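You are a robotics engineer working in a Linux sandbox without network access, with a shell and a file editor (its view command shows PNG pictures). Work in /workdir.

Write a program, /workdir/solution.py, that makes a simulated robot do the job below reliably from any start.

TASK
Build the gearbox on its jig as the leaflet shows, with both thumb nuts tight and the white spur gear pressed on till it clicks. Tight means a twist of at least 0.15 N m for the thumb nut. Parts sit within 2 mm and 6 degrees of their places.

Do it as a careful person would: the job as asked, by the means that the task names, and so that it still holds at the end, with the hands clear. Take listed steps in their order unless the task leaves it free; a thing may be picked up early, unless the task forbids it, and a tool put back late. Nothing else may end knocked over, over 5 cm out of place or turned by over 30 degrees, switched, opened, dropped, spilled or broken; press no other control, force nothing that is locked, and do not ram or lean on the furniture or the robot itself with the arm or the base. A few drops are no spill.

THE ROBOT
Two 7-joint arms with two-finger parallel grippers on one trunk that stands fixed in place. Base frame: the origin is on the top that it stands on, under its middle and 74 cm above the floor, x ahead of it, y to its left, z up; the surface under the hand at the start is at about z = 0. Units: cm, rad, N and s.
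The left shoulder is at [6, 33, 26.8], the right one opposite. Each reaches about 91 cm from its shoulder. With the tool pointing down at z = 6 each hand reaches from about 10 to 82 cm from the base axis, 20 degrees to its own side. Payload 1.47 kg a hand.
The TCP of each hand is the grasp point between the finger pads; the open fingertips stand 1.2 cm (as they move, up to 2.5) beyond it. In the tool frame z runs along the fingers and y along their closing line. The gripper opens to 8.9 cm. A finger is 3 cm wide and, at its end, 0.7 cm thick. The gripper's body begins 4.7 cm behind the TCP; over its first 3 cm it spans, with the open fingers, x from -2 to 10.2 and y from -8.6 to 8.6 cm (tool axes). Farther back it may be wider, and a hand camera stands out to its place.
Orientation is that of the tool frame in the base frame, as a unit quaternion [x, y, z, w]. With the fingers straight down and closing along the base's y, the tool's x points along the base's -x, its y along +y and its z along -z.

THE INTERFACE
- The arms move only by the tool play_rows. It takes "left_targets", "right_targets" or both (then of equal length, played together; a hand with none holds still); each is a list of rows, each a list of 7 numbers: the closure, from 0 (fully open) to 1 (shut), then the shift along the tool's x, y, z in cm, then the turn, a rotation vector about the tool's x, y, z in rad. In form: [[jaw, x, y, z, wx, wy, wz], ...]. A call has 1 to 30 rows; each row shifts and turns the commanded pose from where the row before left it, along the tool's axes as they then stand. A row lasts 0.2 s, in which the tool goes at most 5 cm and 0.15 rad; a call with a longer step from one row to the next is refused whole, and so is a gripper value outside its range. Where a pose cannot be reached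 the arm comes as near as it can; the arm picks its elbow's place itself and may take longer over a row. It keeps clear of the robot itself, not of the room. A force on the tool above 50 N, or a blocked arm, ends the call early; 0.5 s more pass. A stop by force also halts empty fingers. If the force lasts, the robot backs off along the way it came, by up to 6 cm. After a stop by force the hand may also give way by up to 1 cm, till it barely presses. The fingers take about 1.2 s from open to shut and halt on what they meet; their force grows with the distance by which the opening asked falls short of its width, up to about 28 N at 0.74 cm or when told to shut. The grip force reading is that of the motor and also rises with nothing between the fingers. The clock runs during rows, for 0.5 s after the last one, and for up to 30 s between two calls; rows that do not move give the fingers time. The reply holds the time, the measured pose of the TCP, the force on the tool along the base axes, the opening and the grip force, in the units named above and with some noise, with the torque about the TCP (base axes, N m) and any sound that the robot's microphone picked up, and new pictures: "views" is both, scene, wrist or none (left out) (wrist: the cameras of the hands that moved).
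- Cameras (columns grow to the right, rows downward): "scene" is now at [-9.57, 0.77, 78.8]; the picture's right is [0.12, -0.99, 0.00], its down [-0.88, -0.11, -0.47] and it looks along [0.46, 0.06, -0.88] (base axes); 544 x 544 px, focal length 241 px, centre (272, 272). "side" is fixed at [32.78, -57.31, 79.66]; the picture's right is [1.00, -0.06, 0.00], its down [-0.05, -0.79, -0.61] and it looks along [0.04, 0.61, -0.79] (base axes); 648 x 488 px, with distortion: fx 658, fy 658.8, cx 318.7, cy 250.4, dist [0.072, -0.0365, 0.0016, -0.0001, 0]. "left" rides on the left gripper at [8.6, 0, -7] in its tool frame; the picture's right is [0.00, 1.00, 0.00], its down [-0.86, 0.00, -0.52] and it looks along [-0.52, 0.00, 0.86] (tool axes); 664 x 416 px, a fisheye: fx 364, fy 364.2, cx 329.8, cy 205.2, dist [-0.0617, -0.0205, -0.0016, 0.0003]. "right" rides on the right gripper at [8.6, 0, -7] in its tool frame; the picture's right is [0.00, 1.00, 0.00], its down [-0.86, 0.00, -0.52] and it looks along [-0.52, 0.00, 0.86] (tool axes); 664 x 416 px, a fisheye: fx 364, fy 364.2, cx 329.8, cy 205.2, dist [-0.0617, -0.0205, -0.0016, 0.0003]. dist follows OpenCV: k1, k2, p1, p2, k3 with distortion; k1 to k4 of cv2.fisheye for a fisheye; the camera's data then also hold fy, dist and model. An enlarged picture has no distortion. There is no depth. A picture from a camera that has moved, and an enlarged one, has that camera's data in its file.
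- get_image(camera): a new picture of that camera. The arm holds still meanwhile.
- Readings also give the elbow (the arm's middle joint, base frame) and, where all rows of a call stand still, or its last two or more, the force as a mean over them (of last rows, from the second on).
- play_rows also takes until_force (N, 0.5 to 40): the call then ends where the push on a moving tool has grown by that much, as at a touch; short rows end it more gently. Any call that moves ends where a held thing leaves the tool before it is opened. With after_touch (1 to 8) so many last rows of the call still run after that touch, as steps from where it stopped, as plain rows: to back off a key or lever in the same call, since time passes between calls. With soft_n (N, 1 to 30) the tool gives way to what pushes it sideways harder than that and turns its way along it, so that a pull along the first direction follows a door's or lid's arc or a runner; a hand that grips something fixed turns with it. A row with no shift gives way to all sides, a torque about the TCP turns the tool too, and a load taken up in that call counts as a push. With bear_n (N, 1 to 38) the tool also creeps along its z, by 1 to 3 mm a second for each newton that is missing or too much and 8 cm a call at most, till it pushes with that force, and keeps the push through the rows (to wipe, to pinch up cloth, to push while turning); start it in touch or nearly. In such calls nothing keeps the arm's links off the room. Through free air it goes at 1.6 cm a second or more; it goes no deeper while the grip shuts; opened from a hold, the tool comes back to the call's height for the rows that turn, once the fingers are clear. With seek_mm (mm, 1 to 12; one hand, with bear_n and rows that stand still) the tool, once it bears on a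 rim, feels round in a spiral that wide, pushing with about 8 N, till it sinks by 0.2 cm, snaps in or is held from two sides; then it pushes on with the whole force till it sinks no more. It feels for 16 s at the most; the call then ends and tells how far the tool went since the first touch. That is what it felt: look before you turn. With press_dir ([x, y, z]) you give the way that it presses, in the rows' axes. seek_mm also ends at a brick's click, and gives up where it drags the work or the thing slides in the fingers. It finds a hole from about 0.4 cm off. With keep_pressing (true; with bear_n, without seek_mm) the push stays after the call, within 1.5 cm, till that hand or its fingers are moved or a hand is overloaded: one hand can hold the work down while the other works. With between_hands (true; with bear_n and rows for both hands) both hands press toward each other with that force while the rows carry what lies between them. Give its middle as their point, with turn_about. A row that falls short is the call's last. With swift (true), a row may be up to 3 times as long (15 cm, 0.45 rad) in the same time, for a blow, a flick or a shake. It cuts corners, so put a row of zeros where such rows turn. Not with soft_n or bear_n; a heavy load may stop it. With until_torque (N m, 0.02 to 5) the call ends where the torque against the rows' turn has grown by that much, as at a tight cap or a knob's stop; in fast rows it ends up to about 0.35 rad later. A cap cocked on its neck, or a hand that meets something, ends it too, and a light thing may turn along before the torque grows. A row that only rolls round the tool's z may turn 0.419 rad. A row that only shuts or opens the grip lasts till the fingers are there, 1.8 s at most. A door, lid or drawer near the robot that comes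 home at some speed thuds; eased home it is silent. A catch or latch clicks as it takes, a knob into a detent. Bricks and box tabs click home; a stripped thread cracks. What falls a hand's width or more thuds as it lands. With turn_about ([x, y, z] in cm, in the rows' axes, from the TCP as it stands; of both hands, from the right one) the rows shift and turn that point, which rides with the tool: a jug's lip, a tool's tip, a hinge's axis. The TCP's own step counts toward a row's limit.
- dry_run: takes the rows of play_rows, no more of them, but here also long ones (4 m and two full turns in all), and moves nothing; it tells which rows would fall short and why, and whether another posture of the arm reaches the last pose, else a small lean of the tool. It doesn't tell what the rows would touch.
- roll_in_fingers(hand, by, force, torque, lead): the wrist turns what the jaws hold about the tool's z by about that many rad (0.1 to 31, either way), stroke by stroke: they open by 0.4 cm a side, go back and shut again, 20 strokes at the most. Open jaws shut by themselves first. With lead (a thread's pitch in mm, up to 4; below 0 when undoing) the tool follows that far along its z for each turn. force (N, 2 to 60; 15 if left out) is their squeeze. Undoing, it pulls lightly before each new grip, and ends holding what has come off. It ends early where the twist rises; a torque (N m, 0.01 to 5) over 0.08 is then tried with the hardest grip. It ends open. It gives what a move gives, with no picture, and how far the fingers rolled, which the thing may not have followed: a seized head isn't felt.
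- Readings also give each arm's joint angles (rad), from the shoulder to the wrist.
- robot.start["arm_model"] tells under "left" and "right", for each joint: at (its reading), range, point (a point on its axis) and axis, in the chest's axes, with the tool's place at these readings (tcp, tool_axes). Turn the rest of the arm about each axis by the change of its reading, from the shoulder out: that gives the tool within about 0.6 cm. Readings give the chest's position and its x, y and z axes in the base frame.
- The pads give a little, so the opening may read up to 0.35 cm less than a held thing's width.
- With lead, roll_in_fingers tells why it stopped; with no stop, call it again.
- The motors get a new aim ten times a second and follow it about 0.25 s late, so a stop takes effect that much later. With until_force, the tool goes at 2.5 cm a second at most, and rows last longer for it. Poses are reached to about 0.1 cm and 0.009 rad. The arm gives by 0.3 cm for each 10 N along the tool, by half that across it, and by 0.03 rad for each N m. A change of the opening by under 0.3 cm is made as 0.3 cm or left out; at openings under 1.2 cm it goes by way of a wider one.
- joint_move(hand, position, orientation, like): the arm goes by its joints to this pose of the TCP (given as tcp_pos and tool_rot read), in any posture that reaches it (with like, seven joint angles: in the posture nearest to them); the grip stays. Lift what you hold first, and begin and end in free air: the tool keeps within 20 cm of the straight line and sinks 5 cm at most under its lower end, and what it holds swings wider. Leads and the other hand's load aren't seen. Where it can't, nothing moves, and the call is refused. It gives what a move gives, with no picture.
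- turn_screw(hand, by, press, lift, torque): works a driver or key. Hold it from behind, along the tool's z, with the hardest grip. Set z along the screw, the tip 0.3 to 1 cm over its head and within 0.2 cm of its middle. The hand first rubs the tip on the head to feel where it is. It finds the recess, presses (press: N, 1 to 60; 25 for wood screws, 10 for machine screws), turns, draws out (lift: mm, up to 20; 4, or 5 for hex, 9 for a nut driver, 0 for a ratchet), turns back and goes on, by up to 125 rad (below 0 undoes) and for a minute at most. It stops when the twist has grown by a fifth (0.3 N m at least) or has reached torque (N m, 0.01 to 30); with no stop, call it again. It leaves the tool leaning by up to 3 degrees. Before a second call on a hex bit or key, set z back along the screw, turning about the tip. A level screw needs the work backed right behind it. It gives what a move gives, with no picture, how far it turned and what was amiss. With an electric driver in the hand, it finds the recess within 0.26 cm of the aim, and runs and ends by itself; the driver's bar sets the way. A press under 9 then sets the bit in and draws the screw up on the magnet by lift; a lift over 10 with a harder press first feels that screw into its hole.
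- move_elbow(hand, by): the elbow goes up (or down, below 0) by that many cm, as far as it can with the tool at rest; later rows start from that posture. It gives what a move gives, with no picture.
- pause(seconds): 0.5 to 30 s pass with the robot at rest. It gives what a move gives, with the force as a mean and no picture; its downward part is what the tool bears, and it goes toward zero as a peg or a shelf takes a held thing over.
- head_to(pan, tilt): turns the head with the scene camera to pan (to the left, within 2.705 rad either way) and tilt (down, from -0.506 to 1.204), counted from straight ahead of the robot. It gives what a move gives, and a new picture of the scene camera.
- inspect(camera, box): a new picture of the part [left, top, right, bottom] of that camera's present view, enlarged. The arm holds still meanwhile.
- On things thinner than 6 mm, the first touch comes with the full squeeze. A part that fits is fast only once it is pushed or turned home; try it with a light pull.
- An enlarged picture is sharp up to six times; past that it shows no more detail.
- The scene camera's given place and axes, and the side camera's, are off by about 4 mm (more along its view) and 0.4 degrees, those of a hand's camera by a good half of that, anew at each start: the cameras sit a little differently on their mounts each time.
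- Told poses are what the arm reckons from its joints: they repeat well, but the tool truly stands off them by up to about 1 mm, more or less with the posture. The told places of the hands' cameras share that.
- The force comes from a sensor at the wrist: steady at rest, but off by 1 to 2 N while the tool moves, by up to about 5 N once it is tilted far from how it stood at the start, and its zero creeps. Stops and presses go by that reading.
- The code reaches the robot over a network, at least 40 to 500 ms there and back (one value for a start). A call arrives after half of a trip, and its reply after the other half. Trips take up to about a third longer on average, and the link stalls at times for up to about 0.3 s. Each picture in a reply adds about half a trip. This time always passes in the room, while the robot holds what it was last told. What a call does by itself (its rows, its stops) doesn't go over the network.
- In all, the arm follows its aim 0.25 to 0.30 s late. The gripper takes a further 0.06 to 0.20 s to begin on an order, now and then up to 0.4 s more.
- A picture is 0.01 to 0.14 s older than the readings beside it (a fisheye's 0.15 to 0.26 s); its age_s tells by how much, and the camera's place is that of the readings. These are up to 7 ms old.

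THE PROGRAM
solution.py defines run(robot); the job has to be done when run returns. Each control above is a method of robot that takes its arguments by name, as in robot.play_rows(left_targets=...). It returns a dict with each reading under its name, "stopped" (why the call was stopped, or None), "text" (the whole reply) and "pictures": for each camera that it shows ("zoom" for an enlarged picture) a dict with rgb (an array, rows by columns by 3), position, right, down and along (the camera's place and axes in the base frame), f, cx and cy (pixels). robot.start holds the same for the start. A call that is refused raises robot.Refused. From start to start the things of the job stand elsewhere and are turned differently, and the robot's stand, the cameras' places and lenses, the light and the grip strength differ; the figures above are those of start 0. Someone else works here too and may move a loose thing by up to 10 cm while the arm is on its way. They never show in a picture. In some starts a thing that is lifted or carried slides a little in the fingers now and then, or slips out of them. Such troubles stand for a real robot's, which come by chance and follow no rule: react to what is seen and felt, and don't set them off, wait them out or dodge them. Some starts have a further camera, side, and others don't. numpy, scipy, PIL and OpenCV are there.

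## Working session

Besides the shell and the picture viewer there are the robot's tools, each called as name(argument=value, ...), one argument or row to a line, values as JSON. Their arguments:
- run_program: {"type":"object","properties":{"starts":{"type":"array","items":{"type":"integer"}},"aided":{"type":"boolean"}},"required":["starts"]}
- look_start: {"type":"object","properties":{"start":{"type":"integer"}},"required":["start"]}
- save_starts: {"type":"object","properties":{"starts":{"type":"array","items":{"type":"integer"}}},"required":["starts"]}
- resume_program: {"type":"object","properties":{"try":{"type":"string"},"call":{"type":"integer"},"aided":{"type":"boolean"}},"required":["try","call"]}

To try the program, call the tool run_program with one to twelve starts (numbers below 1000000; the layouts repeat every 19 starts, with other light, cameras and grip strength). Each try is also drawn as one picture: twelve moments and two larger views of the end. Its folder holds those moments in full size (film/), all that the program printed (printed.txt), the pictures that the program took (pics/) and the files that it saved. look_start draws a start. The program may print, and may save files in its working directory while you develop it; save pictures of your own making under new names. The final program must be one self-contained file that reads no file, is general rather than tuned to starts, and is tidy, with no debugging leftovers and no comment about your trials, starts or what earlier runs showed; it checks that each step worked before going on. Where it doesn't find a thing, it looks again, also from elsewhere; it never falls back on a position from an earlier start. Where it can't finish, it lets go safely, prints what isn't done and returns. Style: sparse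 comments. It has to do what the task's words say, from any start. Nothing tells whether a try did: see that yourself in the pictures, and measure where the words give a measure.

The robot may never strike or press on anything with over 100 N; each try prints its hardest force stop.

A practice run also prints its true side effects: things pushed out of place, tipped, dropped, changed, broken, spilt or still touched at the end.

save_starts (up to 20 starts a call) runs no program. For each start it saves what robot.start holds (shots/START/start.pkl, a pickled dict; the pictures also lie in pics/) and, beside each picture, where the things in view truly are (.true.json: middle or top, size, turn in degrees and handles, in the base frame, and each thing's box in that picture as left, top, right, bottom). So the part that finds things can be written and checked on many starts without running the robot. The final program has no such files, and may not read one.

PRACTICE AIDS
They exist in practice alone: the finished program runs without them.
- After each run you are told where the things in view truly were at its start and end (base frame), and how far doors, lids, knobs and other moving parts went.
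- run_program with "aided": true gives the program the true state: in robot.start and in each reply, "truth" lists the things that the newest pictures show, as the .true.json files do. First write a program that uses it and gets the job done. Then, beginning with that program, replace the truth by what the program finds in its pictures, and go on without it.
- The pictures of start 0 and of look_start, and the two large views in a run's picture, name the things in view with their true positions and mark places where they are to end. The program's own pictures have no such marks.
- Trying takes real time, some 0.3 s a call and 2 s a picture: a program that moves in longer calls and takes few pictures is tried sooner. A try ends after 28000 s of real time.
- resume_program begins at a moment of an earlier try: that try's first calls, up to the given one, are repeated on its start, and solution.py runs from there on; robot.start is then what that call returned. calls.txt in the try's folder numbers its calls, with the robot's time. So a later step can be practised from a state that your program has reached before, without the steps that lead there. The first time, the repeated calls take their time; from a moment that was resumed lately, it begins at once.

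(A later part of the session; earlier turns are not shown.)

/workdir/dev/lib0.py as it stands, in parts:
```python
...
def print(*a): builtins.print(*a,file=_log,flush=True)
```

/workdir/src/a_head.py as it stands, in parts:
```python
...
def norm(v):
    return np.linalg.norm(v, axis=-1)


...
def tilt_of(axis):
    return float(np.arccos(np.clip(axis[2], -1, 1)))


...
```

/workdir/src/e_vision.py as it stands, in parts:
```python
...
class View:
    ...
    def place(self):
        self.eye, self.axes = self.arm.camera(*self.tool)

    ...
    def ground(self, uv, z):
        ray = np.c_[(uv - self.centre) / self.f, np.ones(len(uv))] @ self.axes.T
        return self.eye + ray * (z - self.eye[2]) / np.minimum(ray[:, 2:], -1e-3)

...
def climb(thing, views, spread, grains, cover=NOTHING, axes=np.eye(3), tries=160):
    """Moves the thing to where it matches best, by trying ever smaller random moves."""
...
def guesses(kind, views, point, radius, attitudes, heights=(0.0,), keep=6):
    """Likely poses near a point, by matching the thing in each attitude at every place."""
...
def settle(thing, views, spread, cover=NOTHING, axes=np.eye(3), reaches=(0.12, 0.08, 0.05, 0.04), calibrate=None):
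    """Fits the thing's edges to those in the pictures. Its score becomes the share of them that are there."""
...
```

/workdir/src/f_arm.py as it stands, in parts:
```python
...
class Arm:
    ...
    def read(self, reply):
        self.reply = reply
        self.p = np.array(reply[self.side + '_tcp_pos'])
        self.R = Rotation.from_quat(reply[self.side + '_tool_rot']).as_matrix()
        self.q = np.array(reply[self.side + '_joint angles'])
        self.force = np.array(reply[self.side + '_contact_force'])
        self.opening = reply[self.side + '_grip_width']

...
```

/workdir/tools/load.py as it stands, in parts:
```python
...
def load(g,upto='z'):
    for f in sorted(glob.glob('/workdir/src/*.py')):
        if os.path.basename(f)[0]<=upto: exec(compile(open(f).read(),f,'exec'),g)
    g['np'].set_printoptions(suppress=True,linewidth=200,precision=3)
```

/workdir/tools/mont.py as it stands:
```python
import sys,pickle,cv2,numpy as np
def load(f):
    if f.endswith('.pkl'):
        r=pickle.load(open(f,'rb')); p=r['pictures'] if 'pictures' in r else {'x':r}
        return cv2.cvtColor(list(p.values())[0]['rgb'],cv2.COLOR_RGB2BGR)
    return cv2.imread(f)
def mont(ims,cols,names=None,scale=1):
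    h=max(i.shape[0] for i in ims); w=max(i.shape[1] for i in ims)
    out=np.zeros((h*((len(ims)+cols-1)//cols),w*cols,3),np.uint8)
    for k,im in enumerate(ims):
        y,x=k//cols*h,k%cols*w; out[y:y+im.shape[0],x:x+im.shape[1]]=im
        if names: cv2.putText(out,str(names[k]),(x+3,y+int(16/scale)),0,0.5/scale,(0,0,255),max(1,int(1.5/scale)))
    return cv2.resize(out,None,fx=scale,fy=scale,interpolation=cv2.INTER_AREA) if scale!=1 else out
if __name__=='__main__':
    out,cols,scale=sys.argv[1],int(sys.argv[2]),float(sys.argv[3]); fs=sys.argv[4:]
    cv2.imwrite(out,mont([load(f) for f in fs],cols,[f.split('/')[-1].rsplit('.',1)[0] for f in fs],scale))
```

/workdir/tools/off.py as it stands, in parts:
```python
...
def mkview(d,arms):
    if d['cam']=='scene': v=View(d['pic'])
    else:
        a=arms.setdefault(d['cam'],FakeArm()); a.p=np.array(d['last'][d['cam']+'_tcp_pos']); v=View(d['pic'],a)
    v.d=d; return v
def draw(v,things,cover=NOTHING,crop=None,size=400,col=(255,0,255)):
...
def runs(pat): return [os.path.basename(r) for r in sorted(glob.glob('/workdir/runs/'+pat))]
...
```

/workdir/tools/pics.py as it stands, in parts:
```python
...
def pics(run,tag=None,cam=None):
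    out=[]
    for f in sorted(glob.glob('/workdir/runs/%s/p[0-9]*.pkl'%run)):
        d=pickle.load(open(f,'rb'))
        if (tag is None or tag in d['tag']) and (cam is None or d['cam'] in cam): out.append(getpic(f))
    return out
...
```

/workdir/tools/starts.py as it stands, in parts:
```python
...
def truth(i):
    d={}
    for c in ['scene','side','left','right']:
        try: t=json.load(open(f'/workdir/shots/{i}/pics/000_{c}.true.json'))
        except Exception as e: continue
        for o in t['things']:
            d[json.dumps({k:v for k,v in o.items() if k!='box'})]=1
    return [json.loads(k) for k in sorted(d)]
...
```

```bash
cd /workdir; cat src/f_arm.py dev/dbg.py dev/e8.py tools/load.py tools/off.py tools/pics.py tools/starts.py dev/t_jig.py
```

```text
# ---------------------------------------------------------------- moving an arm

FULL_OPENING = 8.88
CAMERA_PLACE = np.array([8.58, 0, -7.0])
CAMERA_AXES = frame(np.array([-0.517, 0, 0.856]), Y)
TRAVEL_HEIGHT = 6.8
JOINT_WEIGHT = np.array([1, 1.2, 0.7, 0.8, 0.5, 0.5, 0.25])


class Lost(Trouble):
    """The held part has left the fingers."""


class Arm:
    def __init__(self, robot, side, world):
        self.robot, self.side, self.world = robot, side, world
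        self.kin = Kinematics(robot.start['arm_model'][side], np.array(robot.start['chest position']))
        self.lens = robot.start['pictures'][side]
        self.mount = np.zeros(6)
        self.calibrated = False
        self.held = None
        self.refused = []
        self.random = np.random.default_rng(1)
        self.read(robot.start)
        self.jaw = float(np.clip(1 - self.opening / FULL_OPENING, 0, 1))
        self.resync()
        self.parked = np.array([0, -0.8, 0, 1.85, 0, 2.09, 0])
        owner = np.r_[self.kin.owner, [7] * len(hand_balls(0))]
        self.pairs = np.nonzero((owner[:, None] + 4 <= owner) & (owner[:, None] < 4) | (owner[:, None] == 4) & (owner == 7))

    def read(self, reply):
        self.reply = reply
        self.p = np.array(reply[self.side + '_tcp_pos'])
        self.R = Rotation.from_quat(reply[self.side + '_tool_rot']).as_matrix()
        self.q = np.array(reply[self.side + '_joint angles'])
        self.force = np.array(reply[self.side + '_contact_force'])
        self.opening = reply[self.side + '_grip_width']

    def resync(self):
        self.aim, self.aim_R = self.p.copy(), self.R.copy()

    def hand(self, opening=None):
        balls = hand_balls(self.opening if opening is None else opening)
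        return balls if self.held is None else np.r_[balls, self.held.balls()]

    def balls(self):
        return self.kin.body(self.q, self.hand())

    def clearance(self, Q, hand, solids, hand_too=True):
        """How much room each posture has to spare. In free air the hand needs more than at work."""
        C, r = self.kin.body(Q, hand)
        links, base = len(self.kin.owner), int((self.kin.owner < 2).sum())
        end = len(r) if hand_too else links
        margin = np.where(np.arange(len(r)) < links, 1.3, np.maximum(1.0, 0.3 * r))
        room = (distance(C[:, base:end], solids) - (r + margin)[base:end]).min(1)
        if hand_too:
            room = np.minimum(room, (C[:, links:, 2] - r[links:]).min(1) - TRAVEL_HEIGHT)
        i, j = self.pairs
        room = np.minimum(room, (norm(C[:, i] - C[:, j]) - r[i] - r[j]).min(1) - 0.3)
        other, ro = self.other.balls()
        other, ro = other[ro > 1.4], ro[ro > 1.4]
        apart = np.sqrt(np.maximum(dot(C, C)[:, base:, None] + dot(other, other) - 2 * C[:, base:] @ other.T, 0))
        return np.minimum(room, (apart - ro - r[base:, None]).min((1, 2)) - 1.0)

    def posture(self, p, R, hand, solids, then=(), start=None):
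        """The cost and the best posture at a pose in free air, from which the poses in `then` can be reached too."""
        start = self.q if start is None else start
        near, arrives = self.kin.follow(start[None], p, R)
        Q = np.r_[near[arrives], self.kin.postures(p, R)]
        cost = (0.5 * norm((Q - start) * JOINT_WEIGHT) + 0.2 * Q[:, 2] ** 2 + 0.12 * Q[:, 4] ** 2
                + 3 * np.maximum(0.35 - self.kin.room(Q), 0))
        for q in self.refused:
            cost += 6 * np.exp(-norm(Q - q) ** 2 / 0.3)
        order = np.argsort(cost)
        for some in (order[:12:2], order[12::3]):
            if not len(some):
                continue
            room, low = self.clearance(Q[some], hand, solids), Q[some]
            for pose in then:
                low, arrives = self.kin.follow(low, *pose)
                room = np.minimum(room, np.where(arrives, self.clearance(low, hand, solids, False), -9))
            total = np.where(room > 0, cost[some] + 0.25 * np.maximum(2 - room, 0), np.inf)
            if np.isfinite(total.min()):
                return total.min(), Q[some][total.argmin()]
        return np.inf, None

    def route(self, goal, direct=True):
        """Postures between which the joints can go straight, ending at the goal."""
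        hand, solids = self.hand(), self.world.solids()
        least = min(0, *self.clearance(np.array([self.q, goal]), hand, solids)) - 0.1

        def free(a, b):
            n = int(norm((a - b) * JOINT_WEIGHT) / 0.035) + 3
            return all(self.clearance(Q, hand, solids).min() >= least for Q in (np.linspace(a, b, 6), np.linspace(a, b, n)))

        if direct and free(self.q, goal):
            return [goal]
        ends = []
        for q in (self.q, goal):
            p, R = self.kin.pose(q)
            raised = [self.kin.follow(q[None], p + up * Z, R) for up in (3, 8, 16, 26)]
            ends.append([[q]] + [[q, r[0]] for r, arrives in raised if arrives[0] and free(q, r[0])])
        for n in range(400):
            for tree in ends:
                branch = tree[self.random.integers(len(tree))]
                toward = self.parked if n % 3 == 0 else (self.q + goal) / 2
                q = branch[-1] + self.random.random() * (toward - branch[-1]) + self.random.normal(0, 0.1 + n / 500, 7)
                if n and self.kin.room(q) > 0.1 and free(branch[-1], q):
                    tree.append(branch + [q])
            pairs = [(a, b) for a in ends[0] for b in ends[1] if n == 0 or a is ends[0][-1] or b is ends[1][-1]]
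            paths = [a + b[::-1] for a, b in pairs if len(a + b) > 2]
            paths.sort(key=lambda path: norm(np.diff(path, axis=0) * JOINT_WEIGHT).sum())
            for path in paths[:25 if n == 0 else 2]:
                if all(free(a, b) for a, b in zip(path, path[1:])):
                    return path[1:]
        raise Trouble('no free way for the %s arm' % self.side)

    def hop(self, goal):
        p, R = self.kin.pose(goal)
        way = self.kin.pose(np.linspace(self.q, goal, 9))[0]
        if norm(way - np.linspace(way[0], way[-1], 9)).max() > 10 or way[:, 2].min() < min(way[0, 2], p[2]) - 3:
            self.hop((self.q + goal) / 2)
            return self.hop(goal)
        reply = self.robot.joint_move(hand=self.side, position=p.tolist(), like=goal.tolist(),
                                      orientation=Rotation.from_matrix(R).as_quat().tolist())
        self.aim, self.aim_R = p, R
        self.after(reply)
        if reply['stopped']:
            raise Trouble('the %s arm was stopped: %s' % (self.side, reply['stopped']))

    def travel(self, goal):
        for attempt in range(3):
            try:
                for q in self.route(goal, attempt == 0):
                    self.hop(q)
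                return
            except self.robot.Refused:
                pass
        self.refused.append(goal)
        raise Trouble('the %s arm refuses a posture' % self.side)

    def park(self):
        if norm(self.q - self.parked) > 0.1:
            self.travel(self.parked)

    def after(self, reply):
        self.read(reply)
        if reply['stopped'] or 'out of reach' in reply['text']:
            self.aim = self.p.copy()
            if 'lies on the row' not in reply['text']:
                self.resync()
        if self.held is not None and self.jaw == 1 and self.opening < 0.3:
            raise Lost('the %s slipped out' % self.held.kind.name)

    def rows_to(self, p, R, step):
        turn, shift = rotvec(self.aim_R.T @ R), p - self.aim
        n = int(max(norm(shift) / step, norm(turn) / 0.14)) + 1
        return [[self.jaw, *((self.aim_R @ rot(turn * k / n)).T @ shift / n).tolist(), *(turn / n).tolist()] for k in range(n)]

    def play(self, rows, **options):
        for first in range(0, len(rows), 30):
            reply = self.robot.play_rows(**{self.side + '_targets': rows[first:first + 30]}, **options)
            for row in rows[first:first + 30]:
                self.aim, self.aim_R = self.aim + self.aim_R @ row[1:4], self.aim_R @ rot(row[4:])
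            self.after(reply)
            if reply['stopped']:
                break
        return reply

    def line(self, p, R=None, step=3.0, **options):
        return self.play(self.rows_to(p, self.aim_R if R is None else R, step), **options)

    def grip(self, opening):
        jaw = float(np.clip(1 - opening / FULL_OPENING, 0, 1))
        if jaw != self.jaw:
            self.jaw = jaw
            self.play([[jaw, 0, 0, 0, 0, 0, 0]])

    def camera(self, p, R):
        return p + R @ (CAMERA_PLACE + self.mount[:3]), R @ rot(self.mount[3:]) @ CAMERA_AXES

    def look(self, point, half):
        """An enlarged picture round a point, from where the hand is."""
        eye, axes = self.camera(self.p, self.R)
        v = (point - eye) @ axes + 1e-6
        ring = unit(v) + np.tan(np.arcsin(min(half / norm(v), 0.8))) * heading(np.arange(8) * PI / 4) @ frame(v, X).T
        angle = np.arctan2(norm(ring[:, :2]), ring[:, 2])
        angle *= 1 + sum(k * angle ** (2 * i + 2) for i, k in enumerate(self.lens['dist']))
        uv = self.lens['f'] * angle[:, None] * unit(ring[:, :2]) + [self.lens['cx'], self.lens['cy']]
        size = np.array(self.lens['rgb'].shape[1::-1])
        box = np.r_[np.clip(uv.min(0), 0, size - 60), np.clip(uv.max(0), 60, size)]
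        picture = self.robot.inspect(camera=self.side, box=[int(b) for b in box])['pictures']['zoom']
        return View(picture, self)

    def choose(self, options, hand, start=None, enough=5):
        """The cheapest of the options (cost, p, R, later poses), as (cost, posture, option)."""
        solids, best = self.world.solids(), (np.inf, None, None)
        now = self.R if start is None else self.kin.pose(start)[1]
        margin = hand[:, 3] + np.maximum(1.0, 0.3 * hand[:, 3])
        for option in sorted(options, key=lambda o: o[0] + 0.1 * norm(o[2][:, 0] - now[:, 0])):
            extra, p, R, then = option[:4]
            if enough <= 0 or extra > best[0]:
                break
            if (distance(hand[:, :3] @ R.T + p, solids) < margin).any():
                continue
            cost, q = self.posture(p, R, hand, solids, then, start)
            enough -= q is not None
            if cost + extra < best[0]:
                best = (cost + extra, q, option)
        return best

    def vantage(self, point, reach=19.0, unlike=(), toward=None):
        """A posture from which the camera sees a point, from another side than the places in `unlike`."""
        solids, options = self.world.solids(), []
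        blockers = [np.concatenate(v) for v in zip(self.other.balls(), (b[:8] for b in self.balls()))]
        for a in np.arange(24) * PI / 12:
            for lean, slant, far, cost in [(0, 0.55, 1, 0), (0, 0.35, 1.1, 0.15), (0, 0.8, 1.1, 0.3), (0.35, 0.8, 1.15, 0.6),
                                           (-0.4, 0.3, 1.3, 0.6), (0, 0.5, 1.45, 0.7), (0.6, 0.85, 1.5, 1.0), (-0.9, 0.25, 1.6, 1.2)]:
                eye = point + far * reach * (np.cos(slant) * Z + np.sin(slant) * heading(a))
                R = facing(a) @ rot(-lean * Y)
                cost += sum(3 * max(0, 0.55 - norm(unit(eye - point) - unit(e - point))) for e in unlike)
                if toward is not None:
                    cost += 0.4 * (1 - heading(a) @ toward)
                sight = point + unit(eye - point) * 4 + np.array([[0, 0, 0], [1.5, 0, 0], [-1.5, 0, 0], [0, 1.5, 0], [0, -1.5, 0]])
                cost += 4 * (hidden(sight, eye, solids) | behind_balls(sight, eye, *blockers)).mean()
                options.append((cost, eye - R @ CAMERA_PLACE, R, ()))
        return self.choose(options, self.hand())

# ---- development only
import builtins, pickle, time, traceback
np.set_printoptions(suppress=True, linewidth=200, precision=2)
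_log = open('log.txt', 'w')
def log(*a): builtins.print(*a, file=_log, flush=True)
def extra(r):
    return [l[:150] for l in r['text'].split('\n') if not l.startswith(('time','left_','right_','chest','head pan')) and 'joints allow' not in l]
class Spy:
    def __init__(s, robot): s.robot=robot; s.start=robot.start; s.Refused=robot.Refused; s.n=0; s.last=robot.start; s.truth=robot.start.get('truth',[]); s.tag=''
    def __getattr__(s, name):
        def call(**k):
            t=time.time()
            try: r=getattr(s.robot,name)(**k)
            except s.Refused as e:
                log('   REFUSED',name,str(e)[:200],np.round(k.get('like',0),2)); raise
            s.n+=1
            if 'truth' in r and r['truth']: s.truth=r['truth']
            if 'time' in r and 'right_tcp_pos' in r: s.last=r
            if name in('inspect','get_image'):
                pic=dict(list(r['pictures'].values())[0]); pic['rgb']=cv2.imencode('.png',pic['rgb'])[1]
                pickle.dump(dict(pic=pic,cam=k['camera'],last={a:b for a,b in s.last.items() if a not in('pictures','arm_model')},truth=r.get('truth'),tag=s.tag),open('p%04d.pkl'%s.n,'wb'))
                log('   [%d] pic'%s.n,k['camera'],s.tag)
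            elif name=='joint_move':
                q=np.array(r[k['hand']+'_joint angles']); log('   [%d] t%.0f jm'%(s.n,r['time']),k['hand'][0],np.array(k['position']),q,*(['OFF',np.array(k['like'])] if np.abs(q-k['like']).max()>0.05 else []),*extra(r))
            elif name!='dry_run':
                h='left' if 'left_targets' in k or k.get('hand')=='left' else 'right'
                log('   [%d] t%.0f'%(s.n,r['time']),name[:5],h[0],np.array(r[h+'_tcp_pos']),'f',np.array(r[h+'_contact_force']),'w',r[h+'_grip_width'],{a:b for a,b in k.items() if 'targets' not in a and a!='hand'} or '',*[e.replace('the force on the tool changed by as much as was asked; the commanded pose now lies on the row','force')[:110] for e in extra(r)])
            return r
        return call
class View:
    def __init__(s,pic,arm=None): s.pic=pic; s.eye=np.array(pic['position'])
class World:
    def __init__(s): s.S=[]
    def solids(s): return np.vstack(s.S)
def project(c,P):
    d=P-c['position']; return np.stack([d@c['right'],d@c['down']],-1)/(d@c['along'])[...,None]*c['f']+[c['cx'],c['cy']]
def find_jig(c):
    hsv=cv2.cvtColor(cv2.GaussianBlur(c['rgb'],(0,0),0.7).astype(np.float32)/255,cv2.COLOR_RGB2HSV)
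    yel=((hsv[...,0]>33)&(hsv[...,0]<62)&(hsv[...,1]>0.6)&(hsv[...,2]>0.3)).astype(float); dark=((hsv[...,2]<0.35)&(hsv[...,1]<0.35)).astype(float)
    v,u=np.nonzero(yel); d=c['along']+np.outer(u+.5-c['cx'],c['right'])/c['f']+np.outer(v+.5-c['cy'],c['down'])/c['f']
    P=c['position']+d*((2.9-c['position'][2])/d[:,2])[:,None]; P[:,2]=0
    A=np.array([[x,y,2.9] for x in(-1.6,0,1.6) for y in np.linspace(-8,8,13)]); B=np.array([[x,y,0.8] for x in(-2,0,2) for y in(-10.2,10.2)]+[[-3.3,y,0.8] for y in(-9,-7,7,9)])
    def s(m,Q):
        uv=np.clip(project(c,Q).astype(int),0,543); return m[uv[...,1],uv[...,0]].mean(-1)
    sc=s(yel,P[:,None]+A)+0.5*s(dark,P[:,None]+B); return P[sc.argmax()],sc.max()
def run(robot):
    t0=time.time(); robot=Spy(robot); w=World(); L,R=Arm(robot,'left',w),Arm(robot,'right',w); L.other,R.other=R,L
    things={}
    def note():
        for o in robot.truth: things[o['name']+str(np.round(np.array(o['centre'])))]=o
    note()
    C,r=[np.concatenate(v) for v in zip(L.balls(),R.balls(),L.kin.body(L.parked,L.hand()))]
    low=min(L.p[2],R.p[2])-3.5
    w.S=[MAST,BENCH,wall((C[:,1]+r).max()*Y+1.4*Y,-Y),wall((C[:,0]+r).max()*X+1.4*X,-X),block([80,0,0],[55,200,low])]
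    R.park(); L.park()
    robot.tag='wide'; c=robot.get_image(camera='scene')['pictures']['scene']; note()
    J,sc=find_jig(c); log('jig',J,sc)
    for dx,dy in [(12,18),(12,-18),(-14,18),(-14,-18)]:
        uv=project(c,J+np.array([[dx+a,dy+b,0] for a in(-16,16) for b in(-20,20)])); box=np.clip(np.r_[uv.min(0),uv.max(0)],0,544)
        robot.tag='tile'; robot.inspect(camera='scene',box=[int(b) for b in box]); note()
    w.S=[MAST,BENCH,wall(J+57.5*Y,-Y),wall(J+44*X,-X),block(J+[0,0,1.5],[3.8,10.8,1.5]),drum(.6,0,7.6,J[0],J[1]+7.6),drum(.6,0,7.6,J[0],J[1]-7.6),block(J+[33.5,-64,13],[10,21,13.5])]
    lf=([o for o in things.values() if o['name']=='gearbox leaflet']+[dict(yaw=-90,centre=J+[26.6,9,0])])[0]; Rl=rot(Z*np.radians(lf['yaw']+90)); f=np.array(lf['centre'])*[1,1,0]-9.65*Rl[:,0]
    Rt=Rl@rot(Y*0.3); w.S.append(block(f+Rt@[10,0,14],[10,21,14],0,Rt))
    todo=[o for o in things.values() if any(k in o['name'] for k in('idler','input','output','spur','thumb','top plate'))]+[o for o in things.values() if o['name']=='gearbox bearing'][:1]
    todo.sort(key=lambda o:o['centre'][1])
    todo=[dict(name='jig',centre=J+[0,0,3])]+todo
    for o in todo:
        P=np.array(o['centre'],float); eyes=[]; t=time.time()
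        arms=sorted((L,R),key=lambda a:abs(norm(a.kin.shoulder[:2]-P[:2])-42)+(12 if a is L else 0))
        try:
            for a in arms:
                a.other.park()
                if a.vantage(P)[1] is not None: break
            for k in range(4 if o['name']=='jig' else 2):
                t=time.time(); cost,q,opt=a.vantage(P,24 if o['name'] in('jig','top plate') else 19,eyes); log(o['name'],P,a.side,'cost %.2f plan %.2f'%(cost,time.time()-t))
                a.travel(q); robot.tag=o['name']; eyes.append(a.look(P+a.random.normal(0,.5,3),11 if o['name'] in('jig','top plate') else 4.5).eye)
        except Exception as e: log(traceback.format_exc())
    L.park(); R.park(); log('real',time.time()-t0)
import sys,glob,os
sys.path.insert(0,'/workdir/tools')
def source(upto='z'):
    return ''.join(open(f).read() for f in sorted(glob.glob('/workdir/src/*.py')) if os.path.basename(f)[0]<=upto)
def load(g,upto='z'):
    for f in sorted(glob.glob('/workdir/src/*.py')):
        if os.path.basename(f)[0]<=upto: exec(compile(open(f).read(),f,'exec'),g)
    g['np'].set_printoptions(suppress=True,linewidth=200,precision=3)
import sys,os,time; sys.path.insert(0,'/workdir/tools')
from load import load; load(globals(),'f')
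from pics import *
JIGS={0:(29.5,6),1:(24.5,31),2:(29.5,36),3:(19.5,1),4:(24.5,1),5:(29.5,-4),8:(29.5,-4),11:(24.5,-9),12:(29.5,-4),13:(29.5,-4),16:(19.5,1)}
class FakeArm:
    camera=Arm.camera
    def __init__(s): s.mount=np.zeros(6)
def mkview(d,arms):
    if d['cam']=='scene': v=View(d['pic'])
    else:
        a=arms.setdefault(d['cam'],FakeArm()); a.p=np.array(d['last'][d['cam']+'_tcp_pos']); v=View(d['pic'],a)
    v.d=d; return v
def draw(v,things,cover=NOTHING,crop=None,size=400,col=(255,0,255)):
    im=np.ascontiguousarray(v.rgb[...,::-1]); k=1; o=np.zeros(2)
    if crop:
        c=v.project(things[0].middle); h=crop*v.scale(things[0].middle); k=size/2/h; o=c-h
        im=cv2.warpAffine(im,np.array([[k,0,-o[0]*k],[0,k,-o[1]*k]]),(size,size),flags=cv2.INTER_CUBIC)
        im=np.clip(im*(200/max(np.percentile(im,97),1)),0,255).astype(np.uint8)
    for t in things:
        e,_,p=t.features(v,cover); P=e[:,:3]@t.R.T+t.p; T=e[:,3:6]@t.R.T
        for a,b in zip(v.project(P-0.035*T),v.project(P+0.035*T)):
            cv2.line(im,tuple(((a-o)*k*8).astype(int).tolist()),tuple(((b-o)*k*8).astype(int).tolist()),col,1,cv2.LINE_AA,3)
    return im
def runs(pat): return [os.path.basename(r) for r in sorted(glob.glob('/workdir/runs/'+pat))]
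def layout(run): return int(run.split('start')[1])%19
import pickle,glob,cv2,sys,numpy as np
sys.path.insert(0,'/workdir/tools')
from mont import mont
def getpic(f):
    d=pickle.load(open(f,'rb')); d['pic']['rgb']=cv2.imdecode(d['pic']['rgb'],1); d['file']=f; return d
def pics(run,tag=None,cam=None):
    out=[]
    for f in sorted(glob.glob('/workdir/runs/%s/p[0-9]*.pkl'%run)):
        d=pickle.load(open(f,'rb'))
        if (tag is None or tag in d['tag']) and (cam is None or d['cam'] in cam): out.append(getpic(f))
    return out
def bgr(d): return np.ascontiguousarray(d['pic']['rgb'][...,::-1])
def label(d): return d['file'].split('/')[-2][4:].replace('start','s')+' '+d['file'][-8:-4].lstrip('0')
if __name__=='__main__':
    cols,scale=int(sys.argv[1]),float(sys.argv[2]); D=[]
    for a in sys.argv[3:]:
        run,sel=a.split(':')
        D+=[getpic('/workdir/runs/%s/p%04d.pkl'%(run,int(n))) for n in sel.split(',')] if sel[0].isdigit() else pics(run,sel)
    cv2.imwrite('/workdir/view/a.png',mont([bgr(d) for d in D],cols,[label(d) for d in D],scale))
import json,glob,pickle
def truth(i):
    d={}
    for c in ['scene','side','left','right']:
        try: t=json.load(open(f'/workdir/shots/{i}/pics/000_{c}.true.json'))
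        except Exception as e: continue
        for o in t['things']:
            d[json.dumps({k:v for k,v in o.items() if k!='box'})]=1
    return [json.loads(k) for k in sorted(d)]
def start(i): return pickle.load(open(f'/workdir/shots/{i}/start.pkl','rb'))
exec(open('/workdir/tools/off.py').read())
ims=[]; M={}
for run in runs('01[23]_*'):
    D=pics(run,'jig')
    if not D: continue
    arms={}; V=[mkview(d,arms) for d in D]; t0=time.time()
    J=np.r_[JIGS[layout(run)],0]
    g=guesses(JIG,V[:2],J+[.5,-.6,0],2,turnings(8,4),keep=1)[0]
    t=settle(g,V,[1,1,0,0,0,.1],reaches=(.4,.25,.15,.1,.07,.05,.04,.04),calibrate=V[0].arm)
    print(run,D[0]['cam'],g.p-J,g.score,'->',t.p-J,rotvec(t.R),np.round(t.shares,2),V[0].arm.mount*[1,1,1,100,100,100],'%.1f'%(time.time()-t0))
    M[run]={D[0]['cam']:V[0].arm.mount}
    if len(ims)<4: ims+=[draw(v,[t]) for v in V[:2]]
pickle.dump(M,open('/workdir/dev/mounts.pkl','wb'))
cv2.imwrite('/workdir/view/a.png',mont(ims,2))
```

View /workdir/start0/pics/000_scene.png

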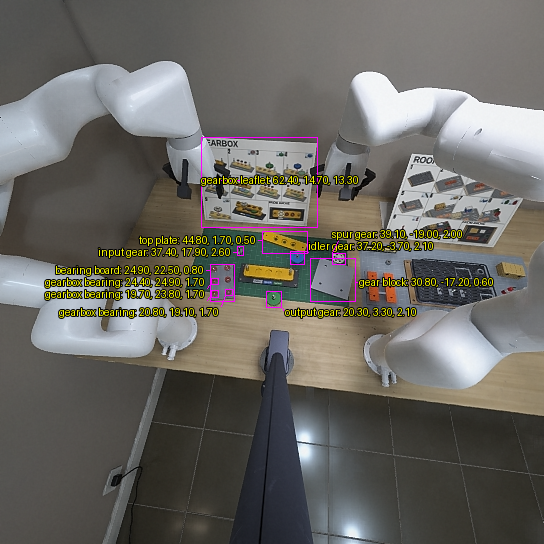

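```bash
cd /workdir; python3 tools/pics.py 4 0.6 013_start1:tile 013_start3:tile 013_start16:tile; python3 -c "
import sys; sys.path.insert(0,'tools')
from starts import *
for o in truth(0): print(o)
from pics import *
for d in pics('013_start3'): print(d['file'][-9:],d['tag'],d['cam'],d['pic']['rgb'].shape,d['pic']['f'])
"; ls pics shots; ls runs
```

```text
{'name': 'bearing board', 'centre': [24.9, 22.5, 0.8], 'size': [8.4, 13.4, 1.6], 'yaw': -77.0, 'tilt': 0, 'foot_top_z': [0.0, 1.7]}
{'name': 'gear block', 'centre': [30.8, -17.2, 0.6], 'size': [13.2, 13.2, 1.2], 'yaw': -104.0, 'tilt': 0, 'foot_top_z': [0.0, 1.2]}
{'name': 'gearbox bearing', 'centre': [19.7, 23.8, 1.7], 'size': [2.2, 2.2, 0.7], 'yaw': -77.0, 'tilt': 0, 'foot_top_z': [1.3, 2.0]}
{'name': 'gearbox bearing', 'centre': [20.8, 19.1, 1.7], 'size': [2.2, 2.2, 0.7], 'yaw': -77.0, 'tilt': 0, 'foot_top_z': [1.3, 2.0]}
{'name': 'gearbox bearing', 'centre': [24.4, 24.9, 1.7], 'size': [2.2, 2.2, 0.7], 'yaw': -77.0, 'tilt': 0, 'foot_top_z': [1.3, 2.0]}
{'name': 'gearbox bearing', 'centre': [25.5, 20.2, 1.7], 'size': [2.2, 2.2, 0.7], 'yaw': -77.0, 'tilt': 0, 'foot_top_z': [1.3, 2.0]}
{'name': 'gearbox bearing', 'centre': [29.0, 26.0, 1.7], 'size': [2.2, 2.2, 0.7], 'yaw': -77.0, 'tilt': 0, 'foot_top_z': [1.3, 2.0]}
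{'name': 'gearbox bearing', 'centre': [30.2, 21.3, 1.7], 'size': [2.2, 2.2, 0.7], 'yaw': -77.0, 'tilt': 0, 'foot_top_z': [1.3, 2.0]}
{'name': 'gearbox leaflet', 'centre': [62.4, 14.7, 13.3], 'size': [42.0, 19.3, 26.5], 'yaw': -88.0, 'tilt': 0, 'foot_top_z': [0.0, 26.5]}
{'name': 'idler gear', 'centre': [37.2, -3.7, 2.1], 'size': [5.3, 5.4, 4.2], 'yaw': 74.0, 'tilt': 0, 'foot_top_z': [0.0, 4.2]}
{'name': 'input gear', 'centre': [37.4, 17.9, 2.6], 'size': [2.4, 2.3, 5.2], 'yaw': -68.0, 'tilt': 0, 'foot_top_z': [0.0, 5.2]}
{'name': 'output gear', 'centre': [20.3, 3.3, 2.1], 'size': [5.3, 5.4, 4.2], 'yaw': -2.0, 'tilt': 0, 'foot_top_z': [0.0, 4.2]}
{'name': 'spur gear', 'centre': [39.1, -19.0, 2.0], 'size': [4.7, 4.7, 1.6], 'yaw': 19.0, 'tilt': 0, 'foot_top_z': [1.2, 2.8]}
{'name': 'thumb nut', 'centre': [41.0, -20.5, 0.6], 'size': [2.0, 2.0, 1.2], 'yaw': -2.0, 'tilt': 0, 'foot_top_z': [0.0, 1.2]}
{'name': 'thumb nut', 'centre': [44.9, 17.2, 0.6], 'size': [2.0, 2.0, 1.2], 'yaw': -42.0, 'tilt': 0, 'foot_top_z': [0.0, 1.2]}
{'name': 'top plate', 'centre': [44.8, 1.7, 0.5], 'size': [17.6, 4.4, 0.9], 'yaw': -106.0, 'tilt': 0, 'foot_top_z': [0.0, 0.9]}
p0003.pkl wide scene (544, 544, 3) 241.5
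p0004.pkl tile scene (544, 544, 3) 1076.8
p0005.pkl tile scene (544, 544, 3) 1103.9
p0006.pkl tile scene (544, 544, 3) 945.1
p0007.pkl tile scene (544, 544, 3) 965.9
p0010.pkl jig right (664, 664, 3) 560.6
p0012.pkl jig right (664, 664, 3) 552.1
p0014.pkl jig right (664, 664, 3) 557.5
p0016.pkl jig right (664, 664, 3) 562.3
p0021.pkl spur gear left (664, 664, 3) 1303.7
p0023.pkl spur gear left (664, 664, 3) 1331.7
p0028.pkl output gear right (664, 664, 3) 1356.0
p0030.pkl output gear right (664, 664, 3) 1338.9
p0032.pkl idler gear right (664, 664, 3) 1319.9
p0034.pkl idler gear right (664, 664, 3) 1275.7
p0036.pkl top plate right (664, 664, 3) 527.6
p0038.pkl top plate right (664, 664, 3) 562.3
p0040.pkl input gear right (664, 664, 3) 1366.0
p0042.pkl input gear right (664, 664, 3) 1258.4
p0044.pkl thumb nut right (664, 664, 3) 1347.4
p0046.pkl thumb nut right (664, 664, 3) 1371.0
p0048.pkl gearbox bearing right (664, 664, 3) 1361.0
p0050.pkl gearbox bearing right (664, 664, 3) 1378.7
p0052.pkl thumb nut right (664, 664, 3) 1317.6
p0054.pkl thumb nut right (664, 664, 3) 1361.0
pics:

shots:
0
1
10
11
12
13
14
15
16
17
18
2
3
4
5
6
7
8
9
002_start0
003_start0
004_start0
005_start0
006_start0
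007_start0
008_start0
009_start0
010_start0
011_start0
012_start1
012_start11
012_start13
013_start1
013_start12
013_start16
013_start2
013_start3
013_start4
013_start5
013_start8
```

View /workdir/view/a.png

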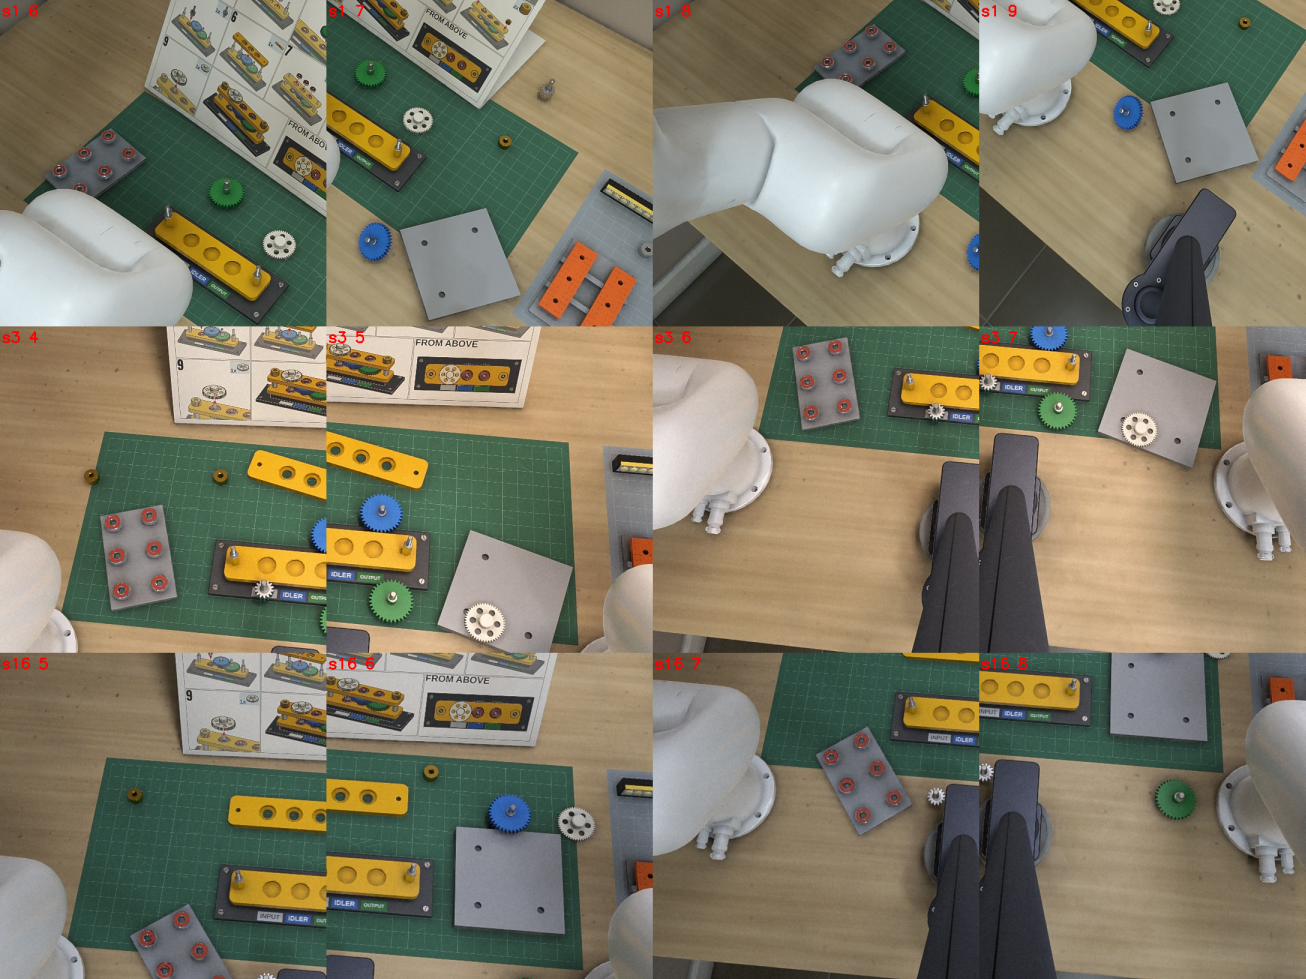

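```bash
cd /workdir; cat > dev/t_part.py <<'EOF'
exec(open('/workdir/tools/off.py').read())
KINDS={'idler gear':IDLER,'output gear':OUTPUT,'input gear':INPUT,'spur gear':SPUR,'thumb nut':NUT,'gearbox bearing':BEARING,'top plate':PLATE}
M=pickle.load(open('/workdir/dev/mounts.pkl','rb'))
def groups(run,name):
    D=pics(run,name); D=[d for d in D if d['tag']==name]; out=[]
    for a,b in zip(D[::2],D[1::2]):
        arms={}; V=[mkview(d,arms) for d in (a,b)]
        for c,arm in arms.items():
            if c in M.get(run,{}): arm.mount=M[run][c].copy()
        for v in V: v.place()
        g=V[0].ground(V[0].size[None]/2,1.5)[0]
        T=[o for d in (a,b) for o in d['truth'] or [] if o['name']==name]
        if not T: continue
        o=min(T,key=lambda o:norm(np.array(o['centre'])-g)); out.append((V,o))
    return out
if __name__=='__main__':
    name=[k for k in KINDS if sys.argv[1] in k][0]; kind=KINDS[name]; ims=[]
    for run in runs('01[23]_*'):
        for V,o in groups(run,name):
            t0=time.time(); P=np.array(o['centre'])
            G=guesses(kind,V,P+[.5,-.4,0],1.5,kind.attitudes,(0,1.3),keep=4); t1=time.time()
            C=[climb(g,V,[.15,.15,.15,.15,.15,.15 if kind.round else .03],[kind.grain*k for k in(1,1,.8,.7,.6,.5,.4,.4)]) for g in G]; t2=time.time()
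            c=max(C,key=lambda t:t.score)
            s=settle(c,V,[.2,.2,.2,.1,.1,.1]); t3=time.time()
            print(run[4:],V[0].d['cam'][0],'*' if V[0].arm.mount.any() else ' ','tilt',o['tilt'],'%.0f'%np.degrees(tilt_of(s.axis)),np.round(s.middle-P,2),'g',np.round([g.score for g in G],2),'c',np.round([g.score for g in C],2),np.round(s.shares,2),'%.1f %.1f %.1f'%(t1-t0,t2-t1,t3-t2))
            ims+=[draw(v,[s],crop=kind.size*1.05,size=330) for v in V]
    cv2.imwrite('/workdir/view/a.png',mont(ims[:24],6))
EOF
python3 dev/t_part.py idler
```

```text
start11 r * tilt 0 3 [0.05 0.14 0.11] g [0.28 0.26 0.25 0.25] c [0.56 0.27 0.46 0.31] [0.37 0.45] 0.6 0.5 0.2
start13 r * tilt 38 37 [-0.06 -0.01  0.02] g [0.36 0.31 0.3  0.28] c [0.54 0.45 0.28 0.29] [0.35 0.35] 0.5 0.5 0.1
start1 r * tilt 37 39 [ 0.19 -0.03  0.3 ] g [0.22 0.22 0.19 0.19] c [0.27 0.29 0.29 0.34] [0.28 0.36] 0.5 0.5 0.2
start12 r * tilt 38 40 [-0.12  0.04  0.02] g [0.24 0.22 0.17 0.17] c [0.48 0.4  0.39 0.16] [0.37 0.4 ] 0.5 0.4 0.2
start16 r * tilt 0 2 [-0.13  0.01  0.01] g [0.3  0.29 0.27 0.27] c [0.28 0.28 0.52 0.31] [0.32 0.41] 0.5 0.5 0.2
start2 r   tilt 0 2 [-0.02  0.09  0.02] g [0.28 0.26 0.24 0.23] c [0.6  0.28 0.3  0.55] [0.46 0.35] 0.5 0.4 0.2
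start3 r * tilt 0 3 [-0.02 -0.04  0.09] g [0.32 0.31 0.3  0.27] c [0.28 0.53 0.3  0.43] [0.4  0.37] 0.5 0.4 0.2
start4 r * tilt 38 120 [-0.07  0.19  0.01] g [0.42 0.42 0.35 0.32] c [0.44 0.37 0.42 0.32] [0.21 0.18] 0.5 0.5 0.2
start5 r * tilt 0 3 [0.1  0.01 0.08] g [0.33 0.28 0.27 0.27] c [0.55 0.3  0.49 0.53] [0.4  0.39] 0.5 0.4 0.2
start8 r * tilt 0 2 [-0.06  0.02  0.1 ] g [0.26 0.22 0.21 0.21] c [0.5  0.49 0.21 0.47] [0.41 0.35] 0.5 0.4 0.2
```

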